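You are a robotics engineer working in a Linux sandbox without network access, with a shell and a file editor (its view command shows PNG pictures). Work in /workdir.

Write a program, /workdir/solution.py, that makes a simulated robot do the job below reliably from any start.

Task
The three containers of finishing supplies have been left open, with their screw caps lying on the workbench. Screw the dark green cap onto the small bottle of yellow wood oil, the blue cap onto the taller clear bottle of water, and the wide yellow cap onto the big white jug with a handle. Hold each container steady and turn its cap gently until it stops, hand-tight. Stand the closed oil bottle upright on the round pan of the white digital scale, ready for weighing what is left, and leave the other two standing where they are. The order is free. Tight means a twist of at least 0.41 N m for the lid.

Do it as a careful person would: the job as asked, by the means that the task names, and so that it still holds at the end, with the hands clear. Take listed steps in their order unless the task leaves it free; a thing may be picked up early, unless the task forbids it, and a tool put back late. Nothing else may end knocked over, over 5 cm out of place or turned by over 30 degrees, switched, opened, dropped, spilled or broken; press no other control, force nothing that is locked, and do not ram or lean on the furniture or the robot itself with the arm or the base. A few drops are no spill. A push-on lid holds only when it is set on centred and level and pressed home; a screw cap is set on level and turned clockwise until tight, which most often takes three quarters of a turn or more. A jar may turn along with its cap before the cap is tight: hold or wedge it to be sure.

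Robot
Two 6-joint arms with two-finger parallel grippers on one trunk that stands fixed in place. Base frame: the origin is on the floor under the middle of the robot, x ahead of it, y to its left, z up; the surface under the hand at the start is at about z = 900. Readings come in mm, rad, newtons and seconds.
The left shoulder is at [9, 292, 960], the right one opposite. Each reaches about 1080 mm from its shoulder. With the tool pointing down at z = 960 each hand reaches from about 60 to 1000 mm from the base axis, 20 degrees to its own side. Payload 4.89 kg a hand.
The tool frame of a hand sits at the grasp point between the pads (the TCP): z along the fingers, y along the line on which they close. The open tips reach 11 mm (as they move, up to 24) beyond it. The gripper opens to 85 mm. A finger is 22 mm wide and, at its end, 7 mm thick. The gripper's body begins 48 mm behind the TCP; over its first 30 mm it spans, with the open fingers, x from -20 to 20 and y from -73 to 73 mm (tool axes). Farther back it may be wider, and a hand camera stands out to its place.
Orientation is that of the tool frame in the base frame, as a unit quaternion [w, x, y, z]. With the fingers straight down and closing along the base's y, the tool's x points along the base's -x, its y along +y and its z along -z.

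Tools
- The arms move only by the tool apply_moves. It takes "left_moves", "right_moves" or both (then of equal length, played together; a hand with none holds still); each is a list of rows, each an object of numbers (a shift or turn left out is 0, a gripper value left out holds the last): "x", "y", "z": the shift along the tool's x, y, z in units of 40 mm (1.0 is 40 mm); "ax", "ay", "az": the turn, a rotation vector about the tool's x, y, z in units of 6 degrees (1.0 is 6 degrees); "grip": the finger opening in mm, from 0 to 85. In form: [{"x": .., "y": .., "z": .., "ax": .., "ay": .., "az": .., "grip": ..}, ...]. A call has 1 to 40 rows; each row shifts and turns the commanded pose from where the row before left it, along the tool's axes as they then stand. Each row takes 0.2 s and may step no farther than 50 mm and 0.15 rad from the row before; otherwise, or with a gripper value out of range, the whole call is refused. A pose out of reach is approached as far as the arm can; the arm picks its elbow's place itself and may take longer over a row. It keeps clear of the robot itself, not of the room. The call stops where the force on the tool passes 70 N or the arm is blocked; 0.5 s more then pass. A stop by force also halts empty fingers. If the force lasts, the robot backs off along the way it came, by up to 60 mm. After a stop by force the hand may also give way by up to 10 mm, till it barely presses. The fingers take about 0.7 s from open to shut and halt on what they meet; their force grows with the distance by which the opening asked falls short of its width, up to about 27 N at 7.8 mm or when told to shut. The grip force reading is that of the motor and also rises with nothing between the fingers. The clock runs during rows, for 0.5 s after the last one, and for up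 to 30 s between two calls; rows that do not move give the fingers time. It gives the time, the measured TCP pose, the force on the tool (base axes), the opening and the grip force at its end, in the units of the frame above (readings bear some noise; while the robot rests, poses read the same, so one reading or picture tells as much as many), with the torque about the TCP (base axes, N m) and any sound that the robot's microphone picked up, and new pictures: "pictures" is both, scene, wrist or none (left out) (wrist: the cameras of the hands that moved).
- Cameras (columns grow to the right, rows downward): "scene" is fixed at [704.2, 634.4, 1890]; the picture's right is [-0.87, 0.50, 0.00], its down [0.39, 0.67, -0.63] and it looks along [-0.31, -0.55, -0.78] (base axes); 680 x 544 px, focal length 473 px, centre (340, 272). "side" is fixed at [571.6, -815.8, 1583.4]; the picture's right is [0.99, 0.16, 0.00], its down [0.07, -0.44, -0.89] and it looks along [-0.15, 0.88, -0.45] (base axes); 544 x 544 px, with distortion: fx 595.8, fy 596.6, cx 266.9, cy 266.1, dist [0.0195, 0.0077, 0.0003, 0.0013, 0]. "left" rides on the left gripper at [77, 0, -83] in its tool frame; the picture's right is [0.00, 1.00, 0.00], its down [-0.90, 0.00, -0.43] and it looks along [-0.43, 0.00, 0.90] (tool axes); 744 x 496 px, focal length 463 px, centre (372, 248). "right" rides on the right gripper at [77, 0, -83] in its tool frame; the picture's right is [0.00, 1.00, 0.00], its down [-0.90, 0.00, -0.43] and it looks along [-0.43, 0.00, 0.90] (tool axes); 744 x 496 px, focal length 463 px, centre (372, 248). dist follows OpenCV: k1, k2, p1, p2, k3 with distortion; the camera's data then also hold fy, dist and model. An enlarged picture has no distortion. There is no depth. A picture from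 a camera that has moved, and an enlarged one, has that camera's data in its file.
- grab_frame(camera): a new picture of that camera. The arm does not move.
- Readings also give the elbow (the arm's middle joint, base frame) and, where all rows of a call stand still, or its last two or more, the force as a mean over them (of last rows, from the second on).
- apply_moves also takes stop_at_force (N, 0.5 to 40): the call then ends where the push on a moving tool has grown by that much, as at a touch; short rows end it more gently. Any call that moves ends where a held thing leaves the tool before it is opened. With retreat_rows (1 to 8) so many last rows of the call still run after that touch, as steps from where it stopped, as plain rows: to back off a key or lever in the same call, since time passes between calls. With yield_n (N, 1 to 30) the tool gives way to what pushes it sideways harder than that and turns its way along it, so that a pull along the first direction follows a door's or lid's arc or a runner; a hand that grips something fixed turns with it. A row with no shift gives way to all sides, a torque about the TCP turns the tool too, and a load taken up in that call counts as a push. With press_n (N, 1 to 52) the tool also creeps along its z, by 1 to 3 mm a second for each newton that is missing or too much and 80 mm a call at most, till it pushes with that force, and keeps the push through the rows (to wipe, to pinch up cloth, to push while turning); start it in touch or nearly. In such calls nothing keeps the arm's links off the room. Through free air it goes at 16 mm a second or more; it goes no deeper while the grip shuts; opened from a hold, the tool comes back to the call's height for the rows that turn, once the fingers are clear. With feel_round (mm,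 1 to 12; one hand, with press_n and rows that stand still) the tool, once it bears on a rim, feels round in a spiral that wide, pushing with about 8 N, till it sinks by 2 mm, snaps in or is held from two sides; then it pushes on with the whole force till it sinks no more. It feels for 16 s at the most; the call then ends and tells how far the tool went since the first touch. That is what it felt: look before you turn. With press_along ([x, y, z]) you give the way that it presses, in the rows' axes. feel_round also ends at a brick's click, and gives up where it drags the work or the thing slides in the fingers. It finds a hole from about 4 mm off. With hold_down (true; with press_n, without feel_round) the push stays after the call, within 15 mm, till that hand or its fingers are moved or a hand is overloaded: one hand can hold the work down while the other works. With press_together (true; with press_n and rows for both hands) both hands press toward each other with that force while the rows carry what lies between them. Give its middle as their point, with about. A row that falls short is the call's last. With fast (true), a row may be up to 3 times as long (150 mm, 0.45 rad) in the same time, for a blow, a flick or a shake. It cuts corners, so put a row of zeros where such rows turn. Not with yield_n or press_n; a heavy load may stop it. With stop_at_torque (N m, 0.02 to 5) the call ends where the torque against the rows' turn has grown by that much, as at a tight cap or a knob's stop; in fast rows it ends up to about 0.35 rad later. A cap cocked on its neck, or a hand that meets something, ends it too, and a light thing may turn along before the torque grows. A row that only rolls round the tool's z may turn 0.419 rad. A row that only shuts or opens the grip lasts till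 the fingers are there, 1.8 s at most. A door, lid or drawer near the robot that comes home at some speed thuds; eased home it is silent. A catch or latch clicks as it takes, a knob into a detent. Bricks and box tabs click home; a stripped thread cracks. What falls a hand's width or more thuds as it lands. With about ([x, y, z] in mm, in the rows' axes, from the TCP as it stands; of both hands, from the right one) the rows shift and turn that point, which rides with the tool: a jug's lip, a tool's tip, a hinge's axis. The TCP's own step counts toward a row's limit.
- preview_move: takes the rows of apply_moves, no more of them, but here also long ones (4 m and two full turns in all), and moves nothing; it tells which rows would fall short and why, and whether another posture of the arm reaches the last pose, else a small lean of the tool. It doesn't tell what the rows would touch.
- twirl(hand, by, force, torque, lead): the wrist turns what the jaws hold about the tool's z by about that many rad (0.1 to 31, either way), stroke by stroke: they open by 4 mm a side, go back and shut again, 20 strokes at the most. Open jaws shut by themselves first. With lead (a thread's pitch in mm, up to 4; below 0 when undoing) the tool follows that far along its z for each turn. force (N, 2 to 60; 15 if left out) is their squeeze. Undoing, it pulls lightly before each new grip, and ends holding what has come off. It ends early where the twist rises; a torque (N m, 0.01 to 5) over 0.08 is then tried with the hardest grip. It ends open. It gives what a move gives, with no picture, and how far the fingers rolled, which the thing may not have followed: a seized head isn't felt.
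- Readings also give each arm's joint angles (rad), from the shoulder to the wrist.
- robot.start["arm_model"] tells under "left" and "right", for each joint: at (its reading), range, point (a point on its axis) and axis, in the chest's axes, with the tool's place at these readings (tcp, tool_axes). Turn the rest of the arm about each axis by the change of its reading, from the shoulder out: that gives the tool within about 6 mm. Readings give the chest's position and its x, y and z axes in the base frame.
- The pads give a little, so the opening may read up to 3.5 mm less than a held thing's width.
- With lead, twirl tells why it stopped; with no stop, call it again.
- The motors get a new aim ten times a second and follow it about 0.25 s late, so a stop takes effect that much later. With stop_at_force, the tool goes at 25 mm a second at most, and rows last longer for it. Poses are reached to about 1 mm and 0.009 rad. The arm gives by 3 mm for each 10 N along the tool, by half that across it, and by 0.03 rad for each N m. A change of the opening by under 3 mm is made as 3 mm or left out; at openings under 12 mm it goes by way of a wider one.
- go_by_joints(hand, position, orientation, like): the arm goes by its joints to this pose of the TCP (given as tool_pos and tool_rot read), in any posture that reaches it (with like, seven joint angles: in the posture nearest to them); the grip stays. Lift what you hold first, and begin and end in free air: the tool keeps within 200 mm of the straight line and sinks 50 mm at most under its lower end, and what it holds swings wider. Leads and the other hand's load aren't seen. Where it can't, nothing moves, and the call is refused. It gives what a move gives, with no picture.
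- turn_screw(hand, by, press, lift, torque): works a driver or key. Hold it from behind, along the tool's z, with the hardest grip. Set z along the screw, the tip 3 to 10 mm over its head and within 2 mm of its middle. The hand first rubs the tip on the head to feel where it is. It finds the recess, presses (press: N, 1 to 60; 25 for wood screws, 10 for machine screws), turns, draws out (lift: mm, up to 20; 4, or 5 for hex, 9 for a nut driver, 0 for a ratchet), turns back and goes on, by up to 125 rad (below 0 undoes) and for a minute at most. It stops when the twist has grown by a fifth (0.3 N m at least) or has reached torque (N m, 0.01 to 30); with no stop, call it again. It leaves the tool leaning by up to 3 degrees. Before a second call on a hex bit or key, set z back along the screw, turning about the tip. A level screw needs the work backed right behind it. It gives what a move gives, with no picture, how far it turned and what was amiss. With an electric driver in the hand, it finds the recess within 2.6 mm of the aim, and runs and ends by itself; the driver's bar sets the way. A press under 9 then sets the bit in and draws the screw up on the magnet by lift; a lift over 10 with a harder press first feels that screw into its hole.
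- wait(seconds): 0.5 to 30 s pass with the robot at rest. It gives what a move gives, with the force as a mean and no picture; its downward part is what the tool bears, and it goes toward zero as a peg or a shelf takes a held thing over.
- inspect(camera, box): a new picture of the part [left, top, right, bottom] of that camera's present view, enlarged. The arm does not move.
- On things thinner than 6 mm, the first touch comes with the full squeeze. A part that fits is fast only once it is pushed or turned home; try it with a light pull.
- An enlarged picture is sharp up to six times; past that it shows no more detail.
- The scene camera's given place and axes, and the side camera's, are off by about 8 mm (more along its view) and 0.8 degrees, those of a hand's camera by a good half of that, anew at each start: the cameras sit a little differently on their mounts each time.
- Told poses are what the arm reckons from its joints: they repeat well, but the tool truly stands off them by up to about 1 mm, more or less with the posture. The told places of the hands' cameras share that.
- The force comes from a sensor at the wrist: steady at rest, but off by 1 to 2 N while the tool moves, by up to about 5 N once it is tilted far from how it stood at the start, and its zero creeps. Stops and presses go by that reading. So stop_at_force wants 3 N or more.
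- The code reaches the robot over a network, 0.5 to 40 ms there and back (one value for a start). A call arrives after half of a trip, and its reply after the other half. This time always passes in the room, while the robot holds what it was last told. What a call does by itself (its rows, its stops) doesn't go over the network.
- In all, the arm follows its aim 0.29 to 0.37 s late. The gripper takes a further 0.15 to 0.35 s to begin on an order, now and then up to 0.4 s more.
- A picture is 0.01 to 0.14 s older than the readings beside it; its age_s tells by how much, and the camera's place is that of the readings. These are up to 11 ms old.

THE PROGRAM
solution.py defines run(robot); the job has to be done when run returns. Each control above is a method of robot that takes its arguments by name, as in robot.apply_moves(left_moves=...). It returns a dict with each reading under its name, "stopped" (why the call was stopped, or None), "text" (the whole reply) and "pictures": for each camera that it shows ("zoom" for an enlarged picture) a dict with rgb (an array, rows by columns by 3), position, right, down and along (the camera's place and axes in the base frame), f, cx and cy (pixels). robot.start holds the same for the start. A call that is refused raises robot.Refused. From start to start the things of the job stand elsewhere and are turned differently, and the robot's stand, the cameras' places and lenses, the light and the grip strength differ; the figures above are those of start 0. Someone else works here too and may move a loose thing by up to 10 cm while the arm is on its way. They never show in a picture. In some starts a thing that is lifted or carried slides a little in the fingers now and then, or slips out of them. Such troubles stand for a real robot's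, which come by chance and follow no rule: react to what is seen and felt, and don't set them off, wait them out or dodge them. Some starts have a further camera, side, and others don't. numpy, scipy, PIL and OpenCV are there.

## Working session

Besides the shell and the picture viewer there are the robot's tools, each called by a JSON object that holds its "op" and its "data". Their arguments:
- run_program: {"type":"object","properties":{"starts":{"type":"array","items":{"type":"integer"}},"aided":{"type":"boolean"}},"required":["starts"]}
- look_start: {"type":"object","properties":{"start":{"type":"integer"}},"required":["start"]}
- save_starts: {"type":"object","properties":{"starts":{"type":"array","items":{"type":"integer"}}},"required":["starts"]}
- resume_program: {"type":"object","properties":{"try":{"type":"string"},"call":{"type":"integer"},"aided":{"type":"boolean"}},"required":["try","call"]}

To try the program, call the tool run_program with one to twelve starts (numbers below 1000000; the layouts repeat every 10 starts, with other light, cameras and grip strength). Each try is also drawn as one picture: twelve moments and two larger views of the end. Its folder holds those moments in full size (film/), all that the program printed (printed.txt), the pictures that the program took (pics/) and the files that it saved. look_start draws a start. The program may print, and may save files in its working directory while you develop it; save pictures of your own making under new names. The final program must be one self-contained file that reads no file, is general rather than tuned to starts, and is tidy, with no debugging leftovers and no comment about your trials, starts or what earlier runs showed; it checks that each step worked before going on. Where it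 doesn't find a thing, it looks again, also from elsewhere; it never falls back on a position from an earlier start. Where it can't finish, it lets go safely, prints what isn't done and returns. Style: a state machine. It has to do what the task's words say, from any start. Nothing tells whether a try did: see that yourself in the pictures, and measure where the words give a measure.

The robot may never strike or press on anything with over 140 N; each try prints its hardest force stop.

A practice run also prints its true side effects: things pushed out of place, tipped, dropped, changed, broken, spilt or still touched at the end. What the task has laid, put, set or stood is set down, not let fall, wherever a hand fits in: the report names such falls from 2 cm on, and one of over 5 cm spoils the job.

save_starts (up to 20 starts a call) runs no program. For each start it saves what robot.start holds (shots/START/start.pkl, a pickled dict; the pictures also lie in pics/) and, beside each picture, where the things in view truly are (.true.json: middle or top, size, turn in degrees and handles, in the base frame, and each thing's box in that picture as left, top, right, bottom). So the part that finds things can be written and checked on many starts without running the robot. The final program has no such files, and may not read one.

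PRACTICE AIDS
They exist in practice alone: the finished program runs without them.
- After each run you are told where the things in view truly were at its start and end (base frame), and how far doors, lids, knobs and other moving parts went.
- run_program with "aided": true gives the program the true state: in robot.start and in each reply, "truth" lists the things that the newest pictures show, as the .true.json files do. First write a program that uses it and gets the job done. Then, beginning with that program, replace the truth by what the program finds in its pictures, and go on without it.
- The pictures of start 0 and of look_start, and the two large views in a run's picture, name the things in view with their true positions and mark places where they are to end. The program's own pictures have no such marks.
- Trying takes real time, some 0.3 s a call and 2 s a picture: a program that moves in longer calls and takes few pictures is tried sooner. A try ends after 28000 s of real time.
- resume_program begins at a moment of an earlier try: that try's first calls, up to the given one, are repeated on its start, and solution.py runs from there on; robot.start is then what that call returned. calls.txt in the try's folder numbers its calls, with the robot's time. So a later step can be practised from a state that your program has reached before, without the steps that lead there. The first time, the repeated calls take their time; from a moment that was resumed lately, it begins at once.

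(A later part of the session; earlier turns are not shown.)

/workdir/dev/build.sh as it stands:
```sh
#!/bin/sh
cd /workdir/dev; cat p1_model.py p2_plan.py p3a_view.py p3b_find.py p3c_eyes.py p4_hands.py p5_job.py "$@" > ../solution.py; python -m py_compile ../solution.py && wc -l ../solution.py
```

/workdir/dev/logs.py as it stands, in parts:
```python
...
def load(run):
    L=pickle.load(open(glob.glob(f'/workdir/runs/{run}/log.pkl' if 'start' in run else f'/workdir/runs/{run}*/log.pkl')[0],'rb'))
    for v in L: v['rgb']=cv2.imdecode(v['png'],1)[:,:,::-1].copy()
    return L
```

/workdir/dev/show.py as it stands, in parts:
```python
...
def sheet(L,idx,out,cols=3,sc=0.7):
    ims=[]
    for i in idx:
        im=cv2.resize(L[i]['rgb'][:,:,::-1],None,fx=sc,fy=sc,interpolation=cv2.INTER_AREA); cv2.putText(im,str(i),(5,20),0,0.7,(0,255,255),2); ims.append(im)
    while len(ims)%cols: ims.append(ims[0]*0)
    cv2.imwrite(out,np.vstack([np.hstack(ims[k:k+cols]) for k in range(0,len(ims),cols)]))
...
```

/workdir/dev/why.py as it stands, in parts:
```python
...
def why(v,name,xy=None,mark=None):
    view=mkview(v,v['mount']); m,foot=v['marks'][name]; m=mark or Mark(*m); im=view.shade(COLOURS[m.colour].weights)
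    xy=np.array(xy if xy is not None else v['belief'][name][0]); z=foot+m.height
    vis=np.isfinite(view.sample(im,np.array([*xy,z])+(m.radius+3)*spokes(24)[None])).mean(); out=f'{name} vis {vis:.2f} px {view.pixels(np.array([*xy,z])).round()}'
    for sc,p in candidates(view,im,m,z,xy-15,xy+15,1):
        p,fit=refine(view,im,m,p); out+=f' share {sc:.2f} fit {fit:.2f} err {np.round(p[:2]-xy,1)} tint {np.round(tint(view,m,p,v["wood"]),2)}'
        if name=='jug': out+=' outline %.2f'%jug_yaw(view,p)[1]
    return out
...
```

```bash
cd /workdir/dev; cat p3a_view.py p3b_find.py p3c_eyes.py
```

```text
# ---------------------------------------------------------------- pictures

GREY = (1 / 3, 1 / 3, 1 / 3)


def values_at(image, pixels):
    return cv2.remap(image, pixels.astype(np.float32), None, cv2.INTER_LINEAR, borderValue=np.nan)


class View:
    """A picture from a hand's camera. The mount is the camera's error: a shift and a turn in its own axes."""

    def __init__(self, hand, picture, mount, fingers):
        self.hand = hand
        self.told = np.array(picture["position"]), np.column_stack([picture[k] for k in ("right", "down", "along")])
        self.focal, self.centre = picture["f"], np.array([picture["cx"], picture["cy"]]) - 0.5
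        self.logs = np.log(picture["rgb"].astype(np.float32) + 8)
        self.remount(mount)
        self.hidden = np.zeros(self.logs.shape[:2], np.uint8)
        centres, radii = fingers
        for pixel, radius, depth in zip(self.pixels(centres), radii, (centres - self.place) @ self.axes[:, 2]):
            if depth > 2 * radius:
                cv2.circle(self.hidden, tuple(map(int, pixel)), int(self.focal * radius / depth), 1, -1)

    def remount(self, mount):
        place, axes = self.told
        self.place, self.axes = place + axes @ mount[:3], axes @ Rotation.from_rotvec(mount[3:]).as_matrix()

    def pixels(self, points):
        local = (points - self.place) @ self.axes
        return self.centre + self.focal * local[..., :2] / np.maximum(local[..., 2:], 1.0)

    def on_level(self, pixels, z):
        """Where the rays through these pixels meet the level z."""
        rays = np.insert((pixels - self.centre) / self.focal, 2, 1.0, axis=-1) @ self.axes.T
        return self.place + rays * (z - self.place[2]) / np.minimum(rays[..., 2:], -0.05)

    def shade(self, weights, blur=0.7):
        """A weighted sum of the logarithms of red, green and blue; NaN where the fingers are in the way."""
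        image = cv2.GaussianBlur(self.logs @ np.float32(weights), (0, 0), blur)
        return np.where(self.hidden, np.nan, image)

    def sample(self, image, points):
        """The image's values at an array of points; NaN outside the picture."""
        return values_at(image, self.pixels(points).reshape(-1, points.shape[-2], 2)).reshape(points.shape[:-1])

    def flat(self, image, corner, size, z):
        """The image as it lies on the level z, a pixel to the mm: columns run along x from the corner, rows along y."""
        lens = np.array([[self.focal, 0, self.centre[0]], [0, self.focal, self.centre[1]], [0, 0, 1]])
        mapping = lens @ self.axes.T @ np.column_stack([[1, 0, 0], [0, 1, 0], [*corner, z] - self.place])
        return cv2.warpPerspective(image, mapping, tuple(size), flags=cv2.INTER_LINEAR | cv2.WARP_INVERSE_MAP,
                                   borderValue=np.nan)


def wood_matches(views):
    """Spots of the bench's grain that two views both show, as (view, pixels, other view, pixels)."""
    corner = np.mean([view.place[:2] for view in views], axis=0) - [220, 420]
    grains = []
    for view in views:
        image = view.flat(view.shade(GREY), corner, (720, 840), BENCH)
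        seen = np.isfinite(image)
        image = np.where(seen, image, np.nanmean(image)).astype(np.float32)
        grain = np.tanh(12 * (cv2.GaussianBlur(image, (0, 0), 1.0) - cv2.GaussianBlur(image, (0, 0), 5.0)))
        grains.append((grain, cv2.erode(seen.astype(np.uint8), np.ones((61, 61)), borderValue=0)))
    half, reach, matches = 20, 24, []
    for (first, (grain, seen)), (second, (other_grain, other_seen)) in itertools.combinations(zip(views, grains), 2):
        shared = np.pad((seen & other_seen)[half + reach:-half - reach, half + reach:-half - reach], half + reach)
        corners, pairs = cv2.goodFeaturesToTrack(grain, 150, 0.01, 24, mask=shared, blockSize=15), []
        for column, row in [] if corners is None else corners[:, 0].astype(int):
            patch = grain[row - half:row + half + 1, column - half:column + half + 1]
            area = other_grain[row - half - reach:row + half + reach + 1, column - half - reach:column + half + reach + 1]
            likeness = cv2.matchTemplate(area, patch, cv2.TM_CCOEFF_NORMED)
            _, best, _, (i, j) = cv2.minMaxLoc(likeness)
            if best > 0.6 and 0 < min(i, j) and max(i, j) < 2 * reach:
                shift = [i - reach + summit(likeness[j, i - 1:i + 2]), j - reach + summit(likeness[j - 1:j + 2, i]), 0]
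                spot = np.array([*corner + [column, row], BENCH])
                pairs.append((spot, spot + shift))
        if pairs:
            here, there = np.swapaxes(pairs, 0, 1)
            matches.append((first, first.pixels(here), second, second.pixels(there)))
    return matches


def summit(values):
    """Where a parabola through three values peaks, from the middle one."""
    return 0.5 * (values[0] - values[2]) / min(values[0] - 2 * values[1] + values[2], -1e-9)


def fit_mount(views):
    """The mount with which these views agree about the bench's grain, and the number of spots that bear it out."""
    usual = np.array([4.0, 4.0, 4.0, 0.008, 0.008, 0.008])

    def misfit(scaled):
        for view in views:
            view.remount(scaled * usual)
        gaps = [(first.on_level(here, BENCH) - second.on_level(there, BENCH))[:, :2].ravel()
                * 500 / (max(first.told[0][2], second.told[0][2]) - BENCH) for first, here, second, there in matches]
        return np.concatenate([*gaps, 0.3 * scaled])

    scaled = np.zeros(6)
    for tolerances in ((3.0, 1.0), (0.4,)):
        matches = wood_matches(views)
        for tolerance in tolerances:
            scaled = least_squares(misfit, scaled, loss="cauchy", f_scale=tolerance).x
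        gaps = np.hypot(*misfit(scaled)[:-6].reshape(-1, 2).T)
    return scaled * usual, int(np.sum(gaps < 1.0))


# ---------------------------------------------------------------- finding things

@dataclass
class Colour:
    weights: tuple   # of the logarithms of red, green and blue, for a shade in which it stands out
    contrast: float  # by how much it usually does so
    sure: float      # a match this good counts anywhere; half as good, only where the thing was last seen
    low: tuple       # its least and greatest tint
    high: tuple


COLOURS = {
    "green": Colour((-1.5, 1.0, 0.0), 0.35, 0.85, (0.13, -0.15, -9), (0.9, 0.65, 0.3)),
    "green ring": Colour((-1.5, 1.0, 0.0), 0.35, 0.65, (0.04, -0.15, -9), (0.9, 0.6, 0.3)),
    "blue": Colour((-1.25, 0.0, 1.0), 0.45, 0.87, (-0.4, 0.48, -9), (0.4, 9, 9)),
    "blue ring": Colour((-1.25, 0.0, 1.0), 0.45, 0.65, (-0.4, 0.48, -9), (0.4, 9, 9)),
    "yellow": Colour((0.8, 0.8, -0.8), 0.35, 0.85, (-0.15, -9, -9), (9, 0.25, 9)),
    "dark": Colour((-1 / 3, -1 / 3, -1 / 3), 0.6, 0.55, (-0.15, 0.0, -9), (0.2, 0.6, 0.1)),
    "white": Colour((-0.2, 0.0, 0.9), 0.15, 0.5, (-0.15, 0.15, -0.2), (0.2, 0.6, 9)),
}
WORKSPACE = (120, -850), (1100, 850)


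def spokes(count):
    angles = np.linspace(0, 2 * np.pi, count, endpoint=False)
    return np.column_stack([np.cos(angles), np.sin(angles), np.zeros(count)])


def candidates(view, image, mark, z, low, high, count=4):
    """The likeliest centres of a mark between two corners, as (about the share of its outline that shows, centre)."""
    rows, columns = image.shape
    corners = view.on_level(np.array([(0, 0), (columns, 0), (0, rows), (columns, rows)]), z)[:, :2]
    low, high = np.maximum(low, corners.min(axis=0)), np.minimum(high, corners.max(axis=0))
    if min(high - low) < 6 or view.place[2] < z + 50:
        return []
    size, margin = (high - low).astype(int), int(mark.radius) + 6
    top, bottom = (view.flat(image, low - margin, size + 2 * margin, z - drop) for drop in (0, mark.wall or 0))
    shares = []
    for spoke in spokes(24):
        def value(level, offset):
            i, j = np.round(margin + (mark.radius + offset) * spoke[:2]).astype(int)
            return level[j:j + size[1]:2, i:i + size[0]:2]

        if mark.wall is None:
            contrast = 2 * (value(top, 0) - np.maximum(value(top, -4.5), value(top, 4.5)))
        else:
            contrast = value(top, -2.5) - np.fmin(value(top, 2.5), value(bottom, 2.5))
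        shares.append(np.nan_to_num(np.clip(contrast / COLOURS[mark.colour].contrast, -0.5, 1)))
    scores, found = np.mean(shares, axis=0), []
    for _ in range(count):
        _, best, _, spot = cv2.minMaxLoc(scores)
        found.append((best, np.array([*low + 2 * np.array(spot), z])))
        cv2.circle(scores, spot, int(mark.radius / 2), -1, -1)
    return found


def refine(view, image, mark, centre):
    """Fits the mark's circle to its edge or ring, where no wall is in front; returns it and the share that fits."""
    directions, offsets = spokes(72), np.linspace(-6, 6, 61)
    for _ in range(3):
        profile = view.sample(image, centre + (mark.radius + offsets[None, :, None]) * directions[:, None])
        if mark.wall is None:
            strength = profile[:, 13:-13] - (profile[:, :-26] + profile[:, 26:]) / 2
            trust = np.ones(len(directions))
        else:
            strength = profile[:, 10:-16] - profile[:, 16:-10]
            strength = np.maximum(strength, -0.7 * strength) if mark.colour == "dark" else strength
            away = (centre - view.place)[:2] / (view.place - centre)[2]
            trust = np.where(directions[:, :2] @ away * mark.wall > -0.8, 1.0, 0.1)
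        strength = np.nan_to_num(strength)
        edges = offsets[13:-13][strength.argmax(axis=1)]
        weights = trust * np.clip(strength.max(axis=1) / COLOURS[mark.colour].contrast, 1e-3, 0.5)
        shift = np.zeros(2)
        for tolerance in (2.0, 1.0, 0.6):
            firm = np.sqrt(weights / (1 + ((edges - directions[:, :2] @ shift) / tolerance) ** 2))
            shift = np.linalg.lstsq(directions[:, :2] * firm[:, None], edges * firm, rcond=None)[0]
        centre = centre + [*shift, 0.0]
    slack = 0.8 + 0.7 * np.linalg.norm(centre - view.place) / view.focal
    return centre, np.average((np.abs(edges) < slack) & (weights > 0.2 * trust), weights=trust)


def blobs(view, image, radius, z, count=3):
    """The centres of the spots of about this radius that stand out the most on the level z."""
    low, high = np.array(WORKSPACE)
    level = view.flat(image, low, high - low, z)
    seen = np.isfinite(level).astype(np.float32)
    near, wide = (cv2.GaussianBlur(np.nan_to_num(level), (0, 0), width) / (cv2.GaussianBlur(seen, (0, 0), width) + 1e-6)
                  for width in (0.4 * radius, radius))
    scores, found = (near - wide) * seen, []
    for _ in range(count):
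        spot = cv2.minMaxLoc(scores)[3]
        found.append(np.array([*low + spot, z]))
        cv2.circle(scores, spot, int(2 * radius), -1, -1)
    return found


def fit_lying(view, image, cap, centre):
    """Fits the outline of a cap on its side; returns its centre, the yaw of its axis and the share that stands out."""
    grid = np.array(list(itertools.product(np.linspace(-1, 1, 9), repeat=3))) * [0.6 * cap.radius, 0.6 * cap.radius, 1.4]
    ring, ways = cap.radius * spokes(32), spokes(72)[:, :2]
    rims = np.vstack([ring[:, ::-1] + [side * cap.height / 2, 0, 0] for side in (-1, 1)])
    best, scale = np.array([*centre[:2], 0.0]), view.focal / np.linalg.norm(centre - view.place)
    for spread, margin in ((1.0, 3.0), (0.35, 1.5), (0.12, 1.0)):
        trials = best + spread * grid
        centres = np.insert(trials[:, :2], 2, centre[2], axis=1)[:, None]
        turns = Rotation.from_rotvec(trials[:, 2:] * UP).as_matrix().transpose(0, 2, 1)
        middles = view.pixels(centres)
        support = ((view.pixels(centres + rims @ turns) - middles) @ ways.T).max(axis=1)
        reach = (support[..., None] / np.maximum(ways @ ways.T, 1e-3)).min(axis=1)
        inside, outside = (values_at(image, middles + (reach + side * max(margin * scale, 2))[..., None] * ways) for side in (-1, 1))
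        contrast = np.nan_to_num((inside - outside) / COLOURS[cap.top.colour].contrast)
        index = np.clip(contrast, -0.5, 2).mean(axis=1).argmax()
        best = trials[index]
    return centres[index, 0], best[2], np.clip(2 * contrast[index], 0, 1).mean()


def hollowness(view, cap):
    """By how much a flat cap's upper end is darker inside than at its rim, as its open end is."""
    radii = cap.radius - np.array([1.3, 5.0])
    rim, inside = view.sample(view.shade(GREY), cap.at(cap.height) + radii[:, None, None] * spokes(48))
    return np.nanmedian(rim - inside)


def jug_outline():
    """The edges of the jug's white top and handle, around its neck: points, and the ways out from them."""
    edges = [((u, 58, 205), (0, 1, 0)) for u in range(-54, 16, 10)]
    edges += [((-84, v, 205), (-1, 0, 0)) for v in (5, 15, 25)]
    edges += [((-56 - 28 * np.cos(a), 30 + 28 * np.sin(a), 205), (-np.cos(a), np.sin(a), 0)) for a in (0.4, 0.8, 1.2)]
    edges += [((24, v, z), (1, 0, 0)) for v, z in ((22, 232), (32, 224), (42, 215), (50, 209))]
    edges += [((u, 12, 220), (0, 1, 0)) for u in (34, 42, 50)]
    edges = np.array(edges, float)
    return np.concatenate([edges, edges * [1, -1, 1]]).transpose(1, 0, 2)


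def jug_yaw(view, neck):
    """Which way the handle of a jug with its neck at this place points, and about the share of its outline seen."""
    images, (points, outward) = (view.shade(COLOURS["white"].weights), view.shade((-1.5, 0, 1.5))), jug_outline()
    yaws = np.radians(np.arange(-180, 180, 1.0))
    turns = Rotation.from_rotvec(yaws[:, None] * UP).as_matrix().transpose(0, 2, 1)
    shares = []
    for width in (2, 5):
        inside, outside = ((points + side * outward) @ turns + [*neck[:2], BENCH] for side in (-width, width))
        contrast = np.max([view.sample(image, inside) - view.sample(image, outside) for image in images], axis=0)
        shares.append(np.nan_to_num(np.clip(contrast / (0.06 * width), -0.5, 1)).mean(axis=1))
    best = np.sum(shares, axis=0).argmax()
    return yaws[best], shares[1][best]


def tint(view, mark, centre, wood):
    """How much greener, how much bluer and how much brighter than the bench a mark is."""
    radii = mark.radius * np.array([1.0] if mark.wall is None else [0.4, 0.8])
    points = centre + radii[:, None, None] * spokes(36)
    red, green, blue = [np.nanmedian(view.sample(view.shade(weights), points)) for weights in np.eye(3)] - wood
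    return np.array([2 * green - red - blue, blue - red, green])


class Eyes:
    """The two hand cameras."""

    def __init__(self, hands):
        self.hands = hands
        self.mounts = {hand: np.zeros(6) for hand in HANDS}
        self.surveyed = {hand: [self.as_view(hand, hands.reading["pictures"][hand])] for hand in HANDS}
        self.wood = {hand: np.median(view.logs[view.hidden == 0], axis=0) for hand, (view,) in self.surveyed.items()}

    def as_view(self, hand, picture):
        (position, axes), spheres = self.hands.pose(hand), hand_spheres(self.hands.opening(hand))
        return View(hand, picture, self.mounts[hand], (position + spheres[:, :3] @ axes.T, spheres[:, 3]))

    def view(self, hand):
        return self.as_view(hand, self.hands.grab_frame(hand))

    def calibrate(self, hand, views):
        """Fits the camera's mount to these views and the earlier ones."""
        self.surveyed[hand] += views
        mount, support = fit_mount(self.surveyed[hand])
        if support < 60:
            raise Setback(f"the {hand} camera's pictures don't fit together")
        self.mounts[hand] = mount

    def has_tint(self, view, mark, centre):
        shown, colour = tint(view, mark, centre, self.wood[view.hand]), COLOURS[mark.colour]
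        return np.all((shown > colour.low) & (shown < colour.high))

    def confirm(self, thing, view):
        """The exact place and yaw of a thing whose mark shows where it is expected, in whatever light; or None."""
        mark = thing.mark()
        image = view.shade(COLOURS[mark.colour].weights)
        for share, centre in candidates(view, image, mark, thing.foot + mark.height, thing.xy - 5, thing.xy + 5, 1):
            centre, fit = refine(view, image, mark, centre)
            yaw = jug_yaw(view, centre)[0] if mark.colour == "dark" else thing.yaw
            if share > 0.3 and fit > 0.52:
                return centre[:2], yaw if abs(wrapped(yaw - thing.yaw)) < 0.2 else thing.yaw
        return None

    def locate(self, thing, view):
        """Where a thing stands and how it is turned, or None if the view doesn't show it clearly."""
        mark = thing.mark()
        colour = COLOURS[mark.colour]
        image, found = view.shade(colour.weights), []
        for share, centre in candidates(view, image, mark, thing.foot + mark.height, *WORKSPACE):
            if share < colour.sure / 2:
                break
            centre, fit = refine(view, image, mark, centre)
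            yaw, outline = jug_yaw(view, centre) if mark.colour == "dark" else (thing.yaw, 1.0)
            expected = thing.xy is not None and np.linalg.norm(centre[:2] - thing.xy) < 10 and abs(wrapped(yaw - thing.yaw)) < 0.2
            match = share * fit * outline * (2 if expected else 1)
            if match > colour.sure and self.has_tint(view, mark, centre):
                found.append((match, centre[:2], yaw))
        return max(found, key=lambda item: item[0])[1:] if found else None

    def locate_lying(self, cap, view):
        """The same for a cap on its side. Which end is its top is taken from what was known before."""
        image, found = view.shade(COLOURS[cap.top.colour].weights), []
        for centre in blobs(view, image, cap.radius, BENCH + cap.radius):
            centre, yaw, share = fit_lying(view, image, cap, centre)
            if share > 0.8 and self.has_tint(view, replace(cap.top, radius=cap.height / 2), centre):
                found.append((share, centre[:2], cap.yaw + wrapped(2 * (yaw - cap.yaw)) / 2))
        return max(found, key=lambda item: item[0])[1:] if found else None
```

```bash
cd /workdir/dev; cat p4_hands.py dbg.py logs.py; cat show.py why.py; ls /workdir/runs
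```

```text
# ---------------------------------------------------------------- moving the hands

class Hands:
    """Turns poses into the robot's rows and keeps its latest readings."""

    def __init__(self, robot, planner):
        self.robot = robot
        self.planner = planner
        self.reading = robot.start
        self.load = {hand: [] for hand in HANDS}

    def pose(self, hand):
        rotation = Rotation.from_quat(np.roll(self.reading[hand + "_tool_rot"], -1))
        return np.array(self.reading[hand + "_tool_pos"], float), rotation.as_matrix()

    def joints(self, hand):
        return np.delete(self.reading[hand + "_joint angles"], 2)

    def opening(self, hand):
        return float(np.clip(self.reading[hand + "_grip_width"], 0, OPEN))

    def force(self, hand):
        return np.array(self.reading[hand + "_wrist_force"])

    def twist(self, hand):
        return self.reading[hand + "_torque"][2]

    def context(self, hand):
        """What the planner needs to know of this hand's fingers and load, and of the other arm."""
        mate = other(hand)
        return dict(opening=self.opening(hand), load=self.load[hand],
                    partner=self.planner.arms[mate].spheres(self.joints(mate), self.opening(mate), self.load[mate]))

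    def play(self, hand, rows, **options):
        """Plays rows; returns why they stopped early, or None."""
        for first in range(0, len(rows), 40):
            self.reading = self.robot.apply_moves(**{hand + "_moves": rows[first:first + 40]}, **options)
            if self.reading["stopped"]:
                return self.reading["stopped"]
        return None

    def follow(self, hand, poses, **options):
        rows, (position, axes) = [], self.pose(hand)
        for next_position, next_axes in poses:
            shift = axes.T @ (next_position - position) / 40
            twist = Rotation.from_matrix(axes.T @ next_axes).as_rotvec(degrees=True) / 6
            rows.append(dict(zip(("x", "y", "z", "ax", "ay", "az"), map(float, [*shift, *twist]))))
            position, axes = next_position, next_axes
        return self.play(hand, rows, **options)

    def toward(self, hand, pose, step=30.0, **options):
        """A straight move; returns why it stopped early, or None."""
        distance, angle = separation(self.pose(hand), pose)
        count = 2 + int(max(distance / step, angle / 0.13))
        return self.follow(hand, poses_between(self.pose(hand), pose, count)[1:], **options)

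    def move(self, hand, pose, step=30.0, within=None, **options):
        """A straight move that has to arrive; with within, it is corrected to that many mm."""
        for _ in range(4):
            stopped = self.toward(hand, pose, step, **options)
            distance, angle = separation(self.pose(hand), pose)
            if stopped or distance > 12 or angle > 0.1:
                raise Setback(f"the {hand} hand did not get through: {stopped or 'it fell short'}")
            if within is None or (distance < within and angle < 0.012):
                return

    def travel(self, hand, pose):
        """Rises until there is room, goes round whatever is in the way and comes straight down to the pose."""
        arm, context = self.planner.arms[hand], self.context(hand)
        if np.all(np.less(separation(self.pose(hand), pose), (12, 0.05))):
            return self.move(hand, pose, within=3.0)
        rise, drop = (self.planner.free_height(hand, end, **context) for end in (self.pose(hand), pose))
        entry = raised(pose, drop)
        if self.planner.along(hand, [entry, pose], **context) < 0:
            raise Setback(f"the {hand} hand has no room where it has to go")
        if rise:
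            self.move(hand, raised(self.pose(hand), rise), step=20)
        route = self.planner.route(hand, self.joints(hand), arm.joints(*entry), **context)
        if route is None:
            raise Setback(f"no free way for the {hand} arm")
        for start, end in zip(route, route[1:]):
            dense = list(zip(*arm.links(np.linspace(start, end, 21))[:2]))
            distance, angle = 20 * np.max([separation(a, b) for a, b in zip(dense, dense[1:])], axis=0)
            count = 2 + int(max(distance / 36, angle / 0.125, np.abs(end - start).max() / 0.14))
            stopped = self.follow(hand, list(zip(*arm.links(np.linspace(start, end, count)[1:])[:2])))
            if stopped or np.abs(self.joints(hand) - end).max() > 0.2:
                raise Setback(f"the {hand} arm did not get through: {stopped or 'it fell short'}")
        if drop:
            self.move(hand, entry, within=1.5)
        self.move(hand, pose, step=20, within=1.5)

    def grip(self, hand, opening):
        """Opens or shuts the fingers; returns the opening that they end at."""
        self.play(hand, [{"grip": float(opening)}])
        return self.opening(hand)

    def lower(self, hand, distance):
        """Goes straight down, at most this far; tells whether it touched something."""
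        return bool(self.toward(hand, raised(self.pose(hand), -distance), step=2.5, stop_at_force=4))

    def grab_frame(self, hand):
        self.reading = {**self.reading, **self.robot.grab_frame(camera=hand)}
        return self.reading["pictures"][hand]




# ---- development only
import pickle, sys, time
_LOG = []
_grab = Hands.grab_frame
def _grab_logged(self, hand):
    p = _grab(self, hand)
    f = sys._getframe(1); names = []
    while f and len(names) < 5:
        names.append(f.f_code.co_name); f = f.f_back
    job = _JOB[0]
    ok, png = cv2.imencode('.png', p['rgb'][:, :, ::-1])
    _LOG.append(dict({k: v for k, v in p.items() if k != 'rgb'}, png=png, hand=hand, pose=self.pose(hand), width=self.opening(hand),
                     clock=self.reading['clock'], truth=self.reading.get('truth'), where=names,
                     container=job.container and job.container.name, closed=[c.closed for c in job.containers], twist=[c.twist for c in job.containers], lies=[(c.cap.lie, c.cap.fallen) for c in job.containers],
                     belief={t.name: (None if t.xy is None else t.xy.copy(), t.yaw, t.foot) for t in job.things}))
    return p
Hands.grab_frame = _grab_logged
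_play = Hands.play
_TR = []
def _play_logged(self, hand, rows, **o):
    r = _play(self, hand, rows, **o)
    f = sys._getframe(1); names = []
    while f and f.f_code.co_name != 'run':
        names.append(f.f_code.co_name); f = f.f_back
    l = self.reading
    _TR.append(f"{l['clock']:.1f} {hand[0]} {'<'.join(n for n in names if n not in ('follow','toward'))} n{len(rows)} p{l[hand+'_tool_pos']} q6 {l[hand+'_joint angles'][6]} F{l[hand+'_wrist_force']} T{l[hand+'_torque'][2]} w{l[hand+'_grip_width']}/{l[hand+'_gripper_force']} {(r or '')[:120]} {l.get('sound') or l.get('sounds') or l.get('heard') or ''}")
    extra = [k for k in l if k.split('_')[0] not in ('left', 'right') and k not in ('stopped', 'text', 'clock', 'chest position', 'chest axes', 'truth', 'pictures') and 'joints allow' not in k]
    if extra: _TR[-1] += ' ' + str({k: l[k] for k in extra})
    return r
Hands.play = _play_logged
_JOB = []
_update = Job.update
def _update_logged(self, thing, view, close=False):
    r = _update(self, thing, view, close)
    if _LOG:
        _LOG[-1].setdefault('found', {})[thing.name] = None if r is None else (thing.xy.copy(), thing.yaw, getattr(thing, 'lie', 0))
        _LOG[-1].setdefault('marks', {})[thing.name] = (tuple(vars(thing.mark()).values()), thing.foot)
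        _LOG[-1]['mount'] = self.eyes.mounts[view.hand].copy(); _LOG[-1]['wood'] = self.eyes.wood[view.hand].copy()
    return r
Job.update = _update_logged
MAX_SETBACKS = 5
def run(robot):
    job = Job(robot); _JOB[:] = [job]; _LOG.clear(); _TR.clear()
    t = time.process_time(); t0 = time.time(); _START = robot.start
    try:
        job.run()
    finally:
        print('cpu %.0f s, real %.0f s, %d pictures, %d moves, clock %.0f' % (time.process_time() - t, time.time() - t0, len(_LOG), len(_TR), job.hands.reading['clock']))
        pickle.dump(_LOG, open('log.pkl', 'wb')); open('trace.txt', 'w').write('\n'.join(_TR) + '\n')
import pickle,glob,cv2,numpy as np
def load(run):
    L=pickle.load(open(glob.glob(f'/workdir/runs/{run}/log.pkl' if 'start' in run else f'/workdir/runs/{run}*/log.pkl')[0],'rb'))
    for v in L: v['rgb']=cv2.imdecode(v['png'],1)[:,:,::-1].copy()
    return L
import sys
from logs import *
def sheet(L,idx,out,cols=3,sc=0.7):
    ims=[]
    for i in idx:
        im=cv2.resize(L[i]['rgb'][:,:,::-1],None,fx=sc,fy=sc,interpolation=cv2.INTER_AREA); cv2.putText(im,str(i),(5,20),0,0.7,(0,255,255),2); ims.append(im)
    while len(ims)%cols: ims.append(ims[0]*0)
    cv2.imwrite(out,np.vstack([np.hstack(ims[k:k+cols]) for k in range(0,len(ims),cols)]))
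if __name__=='__main__':
    L=load(sys.argv[1]); sheet(L,[int(a) for a in sys.argv[2].split(',')],'tmp/s.png',int(sys.argv[3]) if len(sys.argv)>3 else 3,float(sys.argv[4]) if len(sys.argv)>4 else 0.7)
from vlib import *
import warnings; warnings.simplefilter('ignore')
def why(v,name,xy=None,mark=None):
    view=mkview(v,v['mount']); m,foot=v['marks'][name]; m=mark or Mark(*m); im=view.shade(COLOURS[m.colour].weights)
    xy=np.array(xy if xy is not None else v['belief'][name][0]); z=foot+m.height
    vis=np.isfinite(view.sample(im,np.array([*xy,z])+(m.radius+3)*spokes(24)[None])).mean(); out=f'{name} vis {vis:.2f} px {view.pixels(np.array([*xy,z])).round()}'
    for sc,p in candidates(view,im,m,z,xy-15,xy+15,1):
        p,fit=refine(view,im,m,p); out+=f' share {sc:.2f} fit {fit:.2f} err {np.round(p[:2]-xy,1)} tint {np.round(tint(view,m,p,v["wood"]),2)}'
        if name=='jug': out+=' outline %.2f'%jug_yaw(view,p)[1]
    return out
if __name__=='__main__':
    L=load(sys.argv[1]); N={'oil':'oil bottle','wat':'water bottle','jug':'jug','sca':'scale','gre':'dark green cap','blu':'blue cap','yel':'yellow cap'}
    for a in sys.argv[2:]:
        i,n=a.split(':'); print(i,why(L[int(i)],N[n]))
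002_start0
003_start0
004_start0
005_start0
006_start0
007_start0
008_start9
009_start9
010_start0
011_start0
012_start0
012_start3
012_start5
013_start20
013_start23
013_start24
```

```bash
cd /workdir/dev; cat vlib.py | head -40; python - <<'E'
from logs import *
L=load('013_start20')
for i,v in enumerate(L): print(i,v['hand'],v['where'][1:4],np.round(v['pose'][0]),{k:(None if x is None else np.round(x[0])) for k,x in v.get('found',{}).items()})
E
```

```text
import pickle,time,sys,os
from logs import load
exec(open('p1_model.py').read()+open('p3a_view.py').read())
if os.path.exists('p3b_find.py'): exec(open('p3b_find.py').read())
def mkview(v,mount=np.zeros(6),load=()):
    s=np.vstack([hand_spheres(v['width']),*load]); pos,axes=v['pose']
    return View(v['hand'],v,mount,(pos+s[:,:3]@axes.T,s[:,3]))
def startviews(s):
    st=pickle.load(open(f'../shots/{s}/start.pkl','rb')); out=[]
    for h in HANDS:
        out.append(dict(st['pictures'][h],hand=h,width=85,pose=(np.array(st[h+'_tool_pos']),Rotation.from_quat(np.roll(st[h+'_tool_rot'],-1)).as_matrix())))
    return out
0 left ['view_from', 'survey', 'run'] [ 330.  330. 1350.] {}
1 left ['view_from', 'survey', 'run'] [ 330.  330. 1349.] {}
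2 left ['view_from', 'survey', 'run'] [ 330.  329. 1350.] {}
3 right ['view_from', 'survey', 'run'] [ 330. -330. 1350.] {}
4 right ['view_from', 'survey', 'run'] [ 330. -330. 1350.] {}
5 right ['view_from', 'survey', 'run'] [ 329. -330. 1350.] {}
6 right ['view_from', 'look_over', 'survey'] [ 330. -130. 1350.] {'scale': None, 'oil bottle': array([441.,  77.]), 'water bottle': array([428., -53.]), 'jug': array([ 478., -201.]), 'dark green cap': None, 'blue cap': array([301.,  48.]), 'yellow cap': array([ 302., -201.])}
7 left ['view_from', 'look_over', 'survey'] [ 330.  331. 1350.] {'scale': array([782., 292.]), 'dark green cap': array([330., 271.])}
8 left ['view_from', 'survey', 'run'] [ 301.  198. 1000.] {}
9 left ['view_from', 'survey', 'run'] [ 301.  199. 1000.] {}
10 left ['view_from', 'survey', 'run'] [ 302.  199. 1001.] {}
11 right ['view_from', 'survey', 'run'] [ 302.   78. 1000.] {}
12 right ['view_from', 'survey', 'run'] [ 301.   79. 1000.] {}
13 right ['view_from', 'survey', 'run'] [ 301.   79. 1000.] {}
14 left ['view_from', 'look_over', 'choose'] [ 330.  130. 1350.] {'scale': array([783., 292.]), 'oil bottle': array([440.,  79.]), 'water bottle': array([427., -52.]), 'jug': None, 'dark green cap': array([330., 269.]), 'blue cap': array([301.,  51.]), 'yellow cap': array([ 301., -199.])}
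15 right ['view_from', 'look_over', 'choose'] [ 420. -230. 1350.] {'jug': array([ 478., -201.])}
16 right ['look_at', 'fetch_cap', 'run'] [ 330.  269. 1000.] {'dark green cap': array([331., 268.])}
17 right ['look_at', 'fetch_cap', 'run'] [331. 268. 950.] {'dark green cap': array([331., 268.])}
18 right ['fetch_cap', 'run', 'run'] [331. 267. 926.] {}
19 right ['look_at', 'ready_hold', 'steady_container'] [ 441.   79. 1126.] {'oil bottle': array([441.,  77.])}
20 right ['look_at', 'ready_hold', 'steady_container'] [ 441.   79. 1126.] {'oil bottle': array([441.,  77.])}
21 right ['look_at', 'set_cap', 'run'] [ 440.   77. 1134.] {'oil bottle': array([441.,  76.])}
22 right ['look_at', 'let_go', 'run'] [ 440.   77. 1130.] {'oil bottle': array([440.,  75.])}
23 right ['view_from', 'look_over', 'choose'] [ 330. -131. 1350.] {'scale': None, 'oil bottle': array([439.,  75.]), 'water bottle': array([428., -53.]), 'jug': array([ 478., -201.]), 'blue cap': array([301.,  48.]), 'yellow cap': array([ 302., -201.])}
24 left ['view_from', 'look_over', 'choose'] [ 590.  330. 1350.] {'scale': array([784., 292.])}
25 left ['look_at', 'ready_hold', 'take_bottle'] [ 510.   75. 1018.] {'oil bottle': array([443.,  78.])}
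26 left ['carry_bottle', 'run', 'run'] [449.  77. 972.] {}
27 left ['carry_bottle', 'run', 'run'] [450.  78. 988.] {}
28 left ['carry_bottle', 'run', 'run'] [527. 122. 988.] {}
29 left ['carry_bottle', 'run', 'run'] [602. 172. 989.] {}
30 left ['carry_bottle', 'run', 'run'] [ 601.  171. 1020.] {}
31 left ['carry_bottle', 'run', 'run'] [ 784.  285. 1022.] {}
32 right ['view_from', 'look_over', 'choose'] [ 330. -231. 1349.] {'oil bottle': None, 'water bottle': array([428., -53.]), 'jug': array([ 478., -201.]), 'blue cap': array([301.,  48.]), 'yellow cap': array([ 302., -201.])}
33 left ['view_from', 'look_over', 'choose'] [ 650.  330. 1351.] {'oil bottle': array([784., 297.])}
34 right ['look_at', 'fetch_cap', 'run'] [ 301.   47. 1001.] {'blue cap': array([301.,  48.])}
35 right ['look_at', 'fetch_cap', 'run'] [301.  48. 949.] {'blue cap': array([301.,  48.])}
36 right ['fetch_cap', 'run', 'run'] [301.  48. 926.] {}
37 right ['look_at', 'ready_hold', 'steady_container'] [ 428.  -53. 1166.] {'water bottle': array([428., -53.])}
38 right ['look_at', 'ready_hold', 'steady_container'] [ 428.  -53. 1166.] {'water bottle': array([428., -53.])}
39 right ['look_at', 'set_cap', 'run'] [ 428.  -53. 1175.] {'water bottle': array([428., -54.])}
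40 right ['look_at', 'let_go', 'run'] [ 427.  -54. 1171.] {'water bottle': array([426., -56.])}
41 right ['view_from', 'look_over', 'choose'] [ 330. -230. 1351.] {'oil bottle': None, 'water bottle': array([426., -56.]), 'jug': array([ 478., -201.]), 'yellow cap': array([ 302., -201.])}
42 left ['view_from', 'look_over', 'choose'] [ 650.  331. 1350.] {'oil bottle': array([785., 297.])}
43 right ['look_at', 'fetch_cap', 'run'] [ 302. -201. 1000.] {'yellow cap': array([ 301., -201.])}
44 right ['look_at', 'fetch_cap', 'run'] [ 301. -201.  956.] {'yellow cap': array([ 301., -201.])}
45 right ['fetch_cap', 'run', 'run'] [ 301. -201.  925.] {}
46 right ['look_at', 'ready_hold', 'steady_container'] [ 478. -202. 1250.] {'jug': None}
47 right ['view_from', 'look_over', 'choose'] [ 419. -231. 1350.] {'oil bottle': None, 'water bottle': array([427., -56.]), 'jug': array([ 478., -201.]), 'yellow cap': array([660., -82.])}
48 left ['view_from', 'look_over', 'choose'] [ 650.  329. 1349.] {'oil bottle': array([784., 297.])}
49 right ['look_at', 'fetch_cap', 'run'] [ 661.  -82. 1000.] {'yellow cap': array([661., -82.])}
50 right ['look_at', 'fetch_cap', 'run'] [661. -82. 956.] {'yellow cap': array([661., -82.])}
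51 right ['fetch_cap', 'run', 'run'] [660. -83. 925.] {}
52 right ['look_at', 'ready_hold', 'steady_container'] [ 478. -201. 1250.] {'jug': None}
53 right ['view_from', 'look_over', 'choose'] [ 420. -230. 1350.] {'oil bottle': None, 'water bottle': array([427., -56.]), 'jug': array([ 478., -201.]), 'yellow cap': array([663., -81.])}
54 left ['view_from', 'look_over', 'choose'] [ 650.  330. 1349.] {'oil bottle': array([784., 297.])}
55 right ['look_at', 'fetch_cap', 'run'] [ 663.  -82. 1000.] {'yellow cap': array([664., -81.])}
56 right ['look_at', 'fetch_cap', 'run'] [663. -82. 955.] {'yellow cap': array([663., -82.])}
57 right ['fetch_cap', 'run', 'run'] [664. -82. 925.] {}
58 right ['look_at', 'ready_hold', 'steady_container'] [ 478. -201. 1250.] {'jug': None}
59 right ['view_from', 'look_over', 'choose'] [ 420. -230. 1350.] {'oil bottle': None, 'water bottle': array([427., -56.]), 'jug': array([ 478., -201.]), 'yellow cap': array([661., -82.])}
60 left ['view_from', 'look_over', 'choose'] [ 650.  330. 1350.] {'oil bottle': array([784., 296.])}
61 right ['look_at', 'fetch_cap', 'run'] [ 660.  -81. 1000.] {'yellow cap': array([662., -82.])}
62 right ['look_at', 'fetch_cap', 'run'] [662. -82. 956.] {'yellow cap': array([661., -82.])}
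63 right ['fetch_cap', 'run', 'run'] [661. -82. 925.] {}
64 right ['look_at', 'ready_hold', 'steady_container'] [ 479. -201. 1250.] {'jug': None}
```

```bash
cd /workdir/dev; python - <<'E'
from why import *
from show import sheet
for run,idx in (('013_start20',(33,42,48,54,60)),('013_start24',None)):
    L=load(run)
    if idx is None: idx=[i for i,v in enumerate(L) if v['hand']=='left' and v['belief']['oil bottle'][2]>900 and 'look_over' in v['where']]
    for i in idx:
        v=L[i]; v['marks']['scale']=(("white", 73, 37, 0),900)
        print(run,i,np.round(v['pose'][0]),why(v,'scale'))
sheet(load('013_start20'),[33,31,46],'tmp/s.png',3,0.8)
E
```

```text
013_start20 33 [ 650.  330. 1351.] scale vis 1.00 px [337. 225.] share 0.64 fit 0.50 err [ 0.8 -0.4] tint [0.08 0.28 0.49]
013_start20 42 [ 650.  331. 1350.] scale vis 1.00 px [335. 227.] share 0.67 fit 0.60 err [0.5 0.1] tint [0.06 0.31 0.49]
013_start20 48 [ 650.  329. 1349.] scale vis 1.00 px [336. 227.] share 0.66 fit 0.60 err [ 0.7 -0.3] tint [0.05 0.28 0.45]
013_start20 54 [ 650.  330. 1349.] scale vis 1.00 px [335. 227.] share 0.66 fit 0.60 err [0.1 0.1] tint [0.05 0.31 0.47]
013_start20 60 [ 650.  330. 1350.] scale vis 1.00 px [337. 226.] share 0.65 fit 0.56 err [-0.1 -0.4] tint [0.06 0.3  0.49]
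013_start24 42 [ 650.  330. 1350.] scale vis 1.00 px [339. 263.] share 0.69 fit 0.65 err [-0.1  0.3] tint [0.06 0.26 0.23]
013_start24 51 [ 650.  331. 1350.] scale vis 1.00 px [337. 264.] share 0.64 fit 0.64 err [-0.2  0.3] tint [0.06 0.27 0.23]
013_start24 56 [ 650.  330. 1350.] scale vis 1.00 px [339. 264.] share 0.69 fit 0.64 err [-0.3  0.5] tint [0.06 0.25 0.25]
013_start24 60 [ 650.  330. 1350.] scale vis 1.00 px [337. 266.] share 0.68 fit 0.67 err [-0.1  0.2] tint [0.01 0.27 0.21]
```

View /workdir/dev/tmp/s.png

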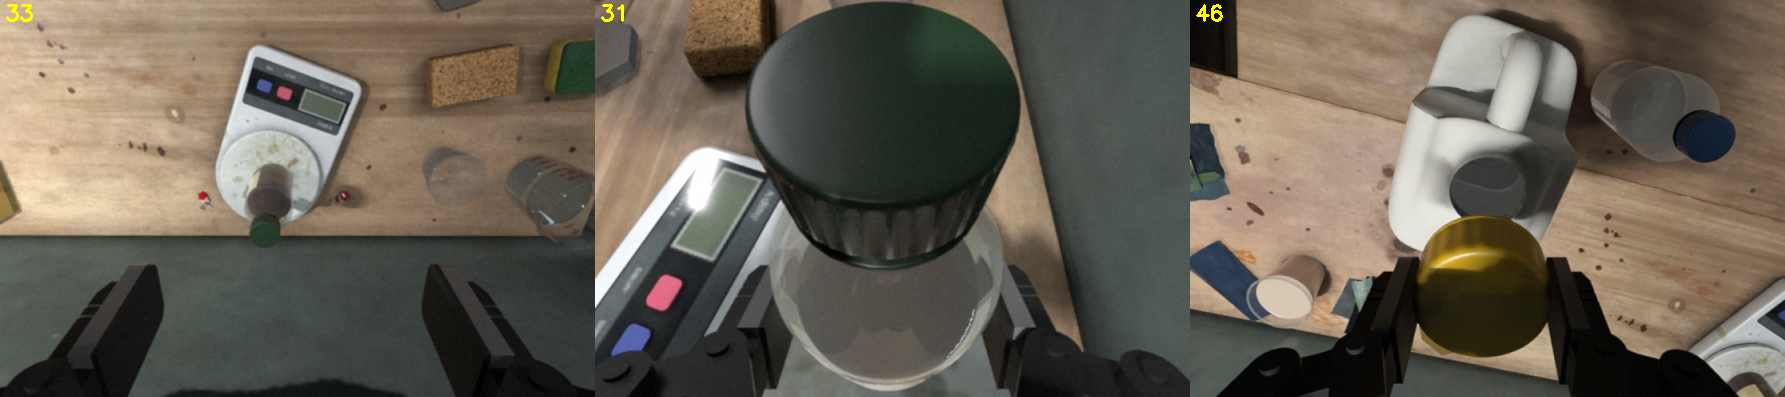

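```bash
cd /workdir/dev; ./build.sh dbg.py
```

```text
1631 ../solution.py
```

{"op": "run_program", "data": {"starts": [30,34], "aided": true}}

```text
start 30: the program ran to its end; ended at 675 s after 442 calls; force stops 0; side effects: none; picture: runs/014_start30/film.png
truly, at the start (base frame, mm): bottle of wood oil middle [439.0, 78.0, 974.0], turned 128.0 degrees; bottle of clean water middle [426.0, -52.0, 994.0], turned -126.0 degrees; deionised water jug middle [477.0, -200.0, 1034.0], turned 176.0 degrees; scale pan top [781.0, 292.0, 937.0], turned -90.0 degrees; lid middle [300.0, -200.0, 911.0], turned -90.0 degrees; lid middle [330.0, 270.0, 908.0], turned -90.0 degrees; lid middle [300.0, 50.0, 908.0], turned -90.0 degrees
truly, at the end (base frame, mm): bottle of wood oil middle [783.0, 293.0, 1012.0], turned 39.0 degrees; bottle of clean water middle [425.0, -53.0, 994.0], turned -128.0 degrees; deionised water jug middle [477.0, -202.0, 1034.0], turned 175.0 degrees; scale pan top [781.0, 292.0, 937.0], turned -90.0 degrees; lid middle [477.0, -202.0, 1160.0], turned 145.0 degrees; lid middle [425.0, -53.0, 1083.0], turned 14.0 degrees
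truly, parts that move: blue scale tare button slides from 0 (shut) to 2 (open) mm: -0 at the start, -0 to -0 on the way, -0 at the end; pink scale power button slides from 0 (shut) to 2 (open) mm: -0 at the start, -0 to -0 on the way, -0 at the end
The dark green cap is on the oil bottle, at 0.64 N m.
The blue cap is on the water bottle, at 0.63 N m.
Setback in steady_container: the jug is not to be seen
Setback in steady_container: the jug is not to be seen
The yellow cap is on the jug, at 1.14 N m.
Done: all three caps are tight and the oil bottle stands on the scale.
cpu 25 s, real 698 s, 57 pictures, 385 moves, clock 675

start 34: the program ran to its end; ended at 579 s after 378 calls; force stops 0; side effects: none; picture: runs/014_start34/film.png
truly, at the start (base frame, mm): bottle of wood oil middle [423.0, 120.0, 974.0], turned -78.0 degrees; bottle of clean water middle [504.0, -68.0, 994.0], turned -20.0 degrees; deionised water jug middle [467.0, -396.0, 1034.0], turned -104.0 degrees; scale pan top [832.0, 291.0, 937.0], turned -90.0 degrees; lid middle [350.0, -200.0, 911.0], turned -90.0 degrees
truly, at the end (base frame, mm): bottle of wood oil middle [832.0, 292.0, 1012.0], turned -168.0 degrees; bottle of clean water middle [503.0, -69.0, 994.0], turned -21.0 degrees; deionised water jug middle [467.0, -396.0, 1034.0], turned -105.0 degrees; scale pan top [832.0, 291.0, 937.0], turned -90.0 degrees; lid middle [467.0, -396.0, 1160.0], turned 28.0 degrees; lid middle [503.0, -69.0, 1083.0], turned 23.0 degrees
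truly, parts that move: blue scale tare button slides from 0 (shut) to 2 (open) mm: -0 at the start, -0 to -0 on the way, -0 at the end; pink scale power button slides from 0 (shut) to 2 (open) mm: -0 at the start, -0 to -0 on the way, -0 at the end
The dark green cap is on the oil bottle, at 0.66 N m.
The blue cap is on the water bottle, at 0.59 N m.
The yellow cap is on the jug, at 1.14 N m.
Done: all three caps are tight and the oil bottle stands on the scale.
cpu 20 s, real 606 s, 52 pictures, 326 moves, clock 578
```

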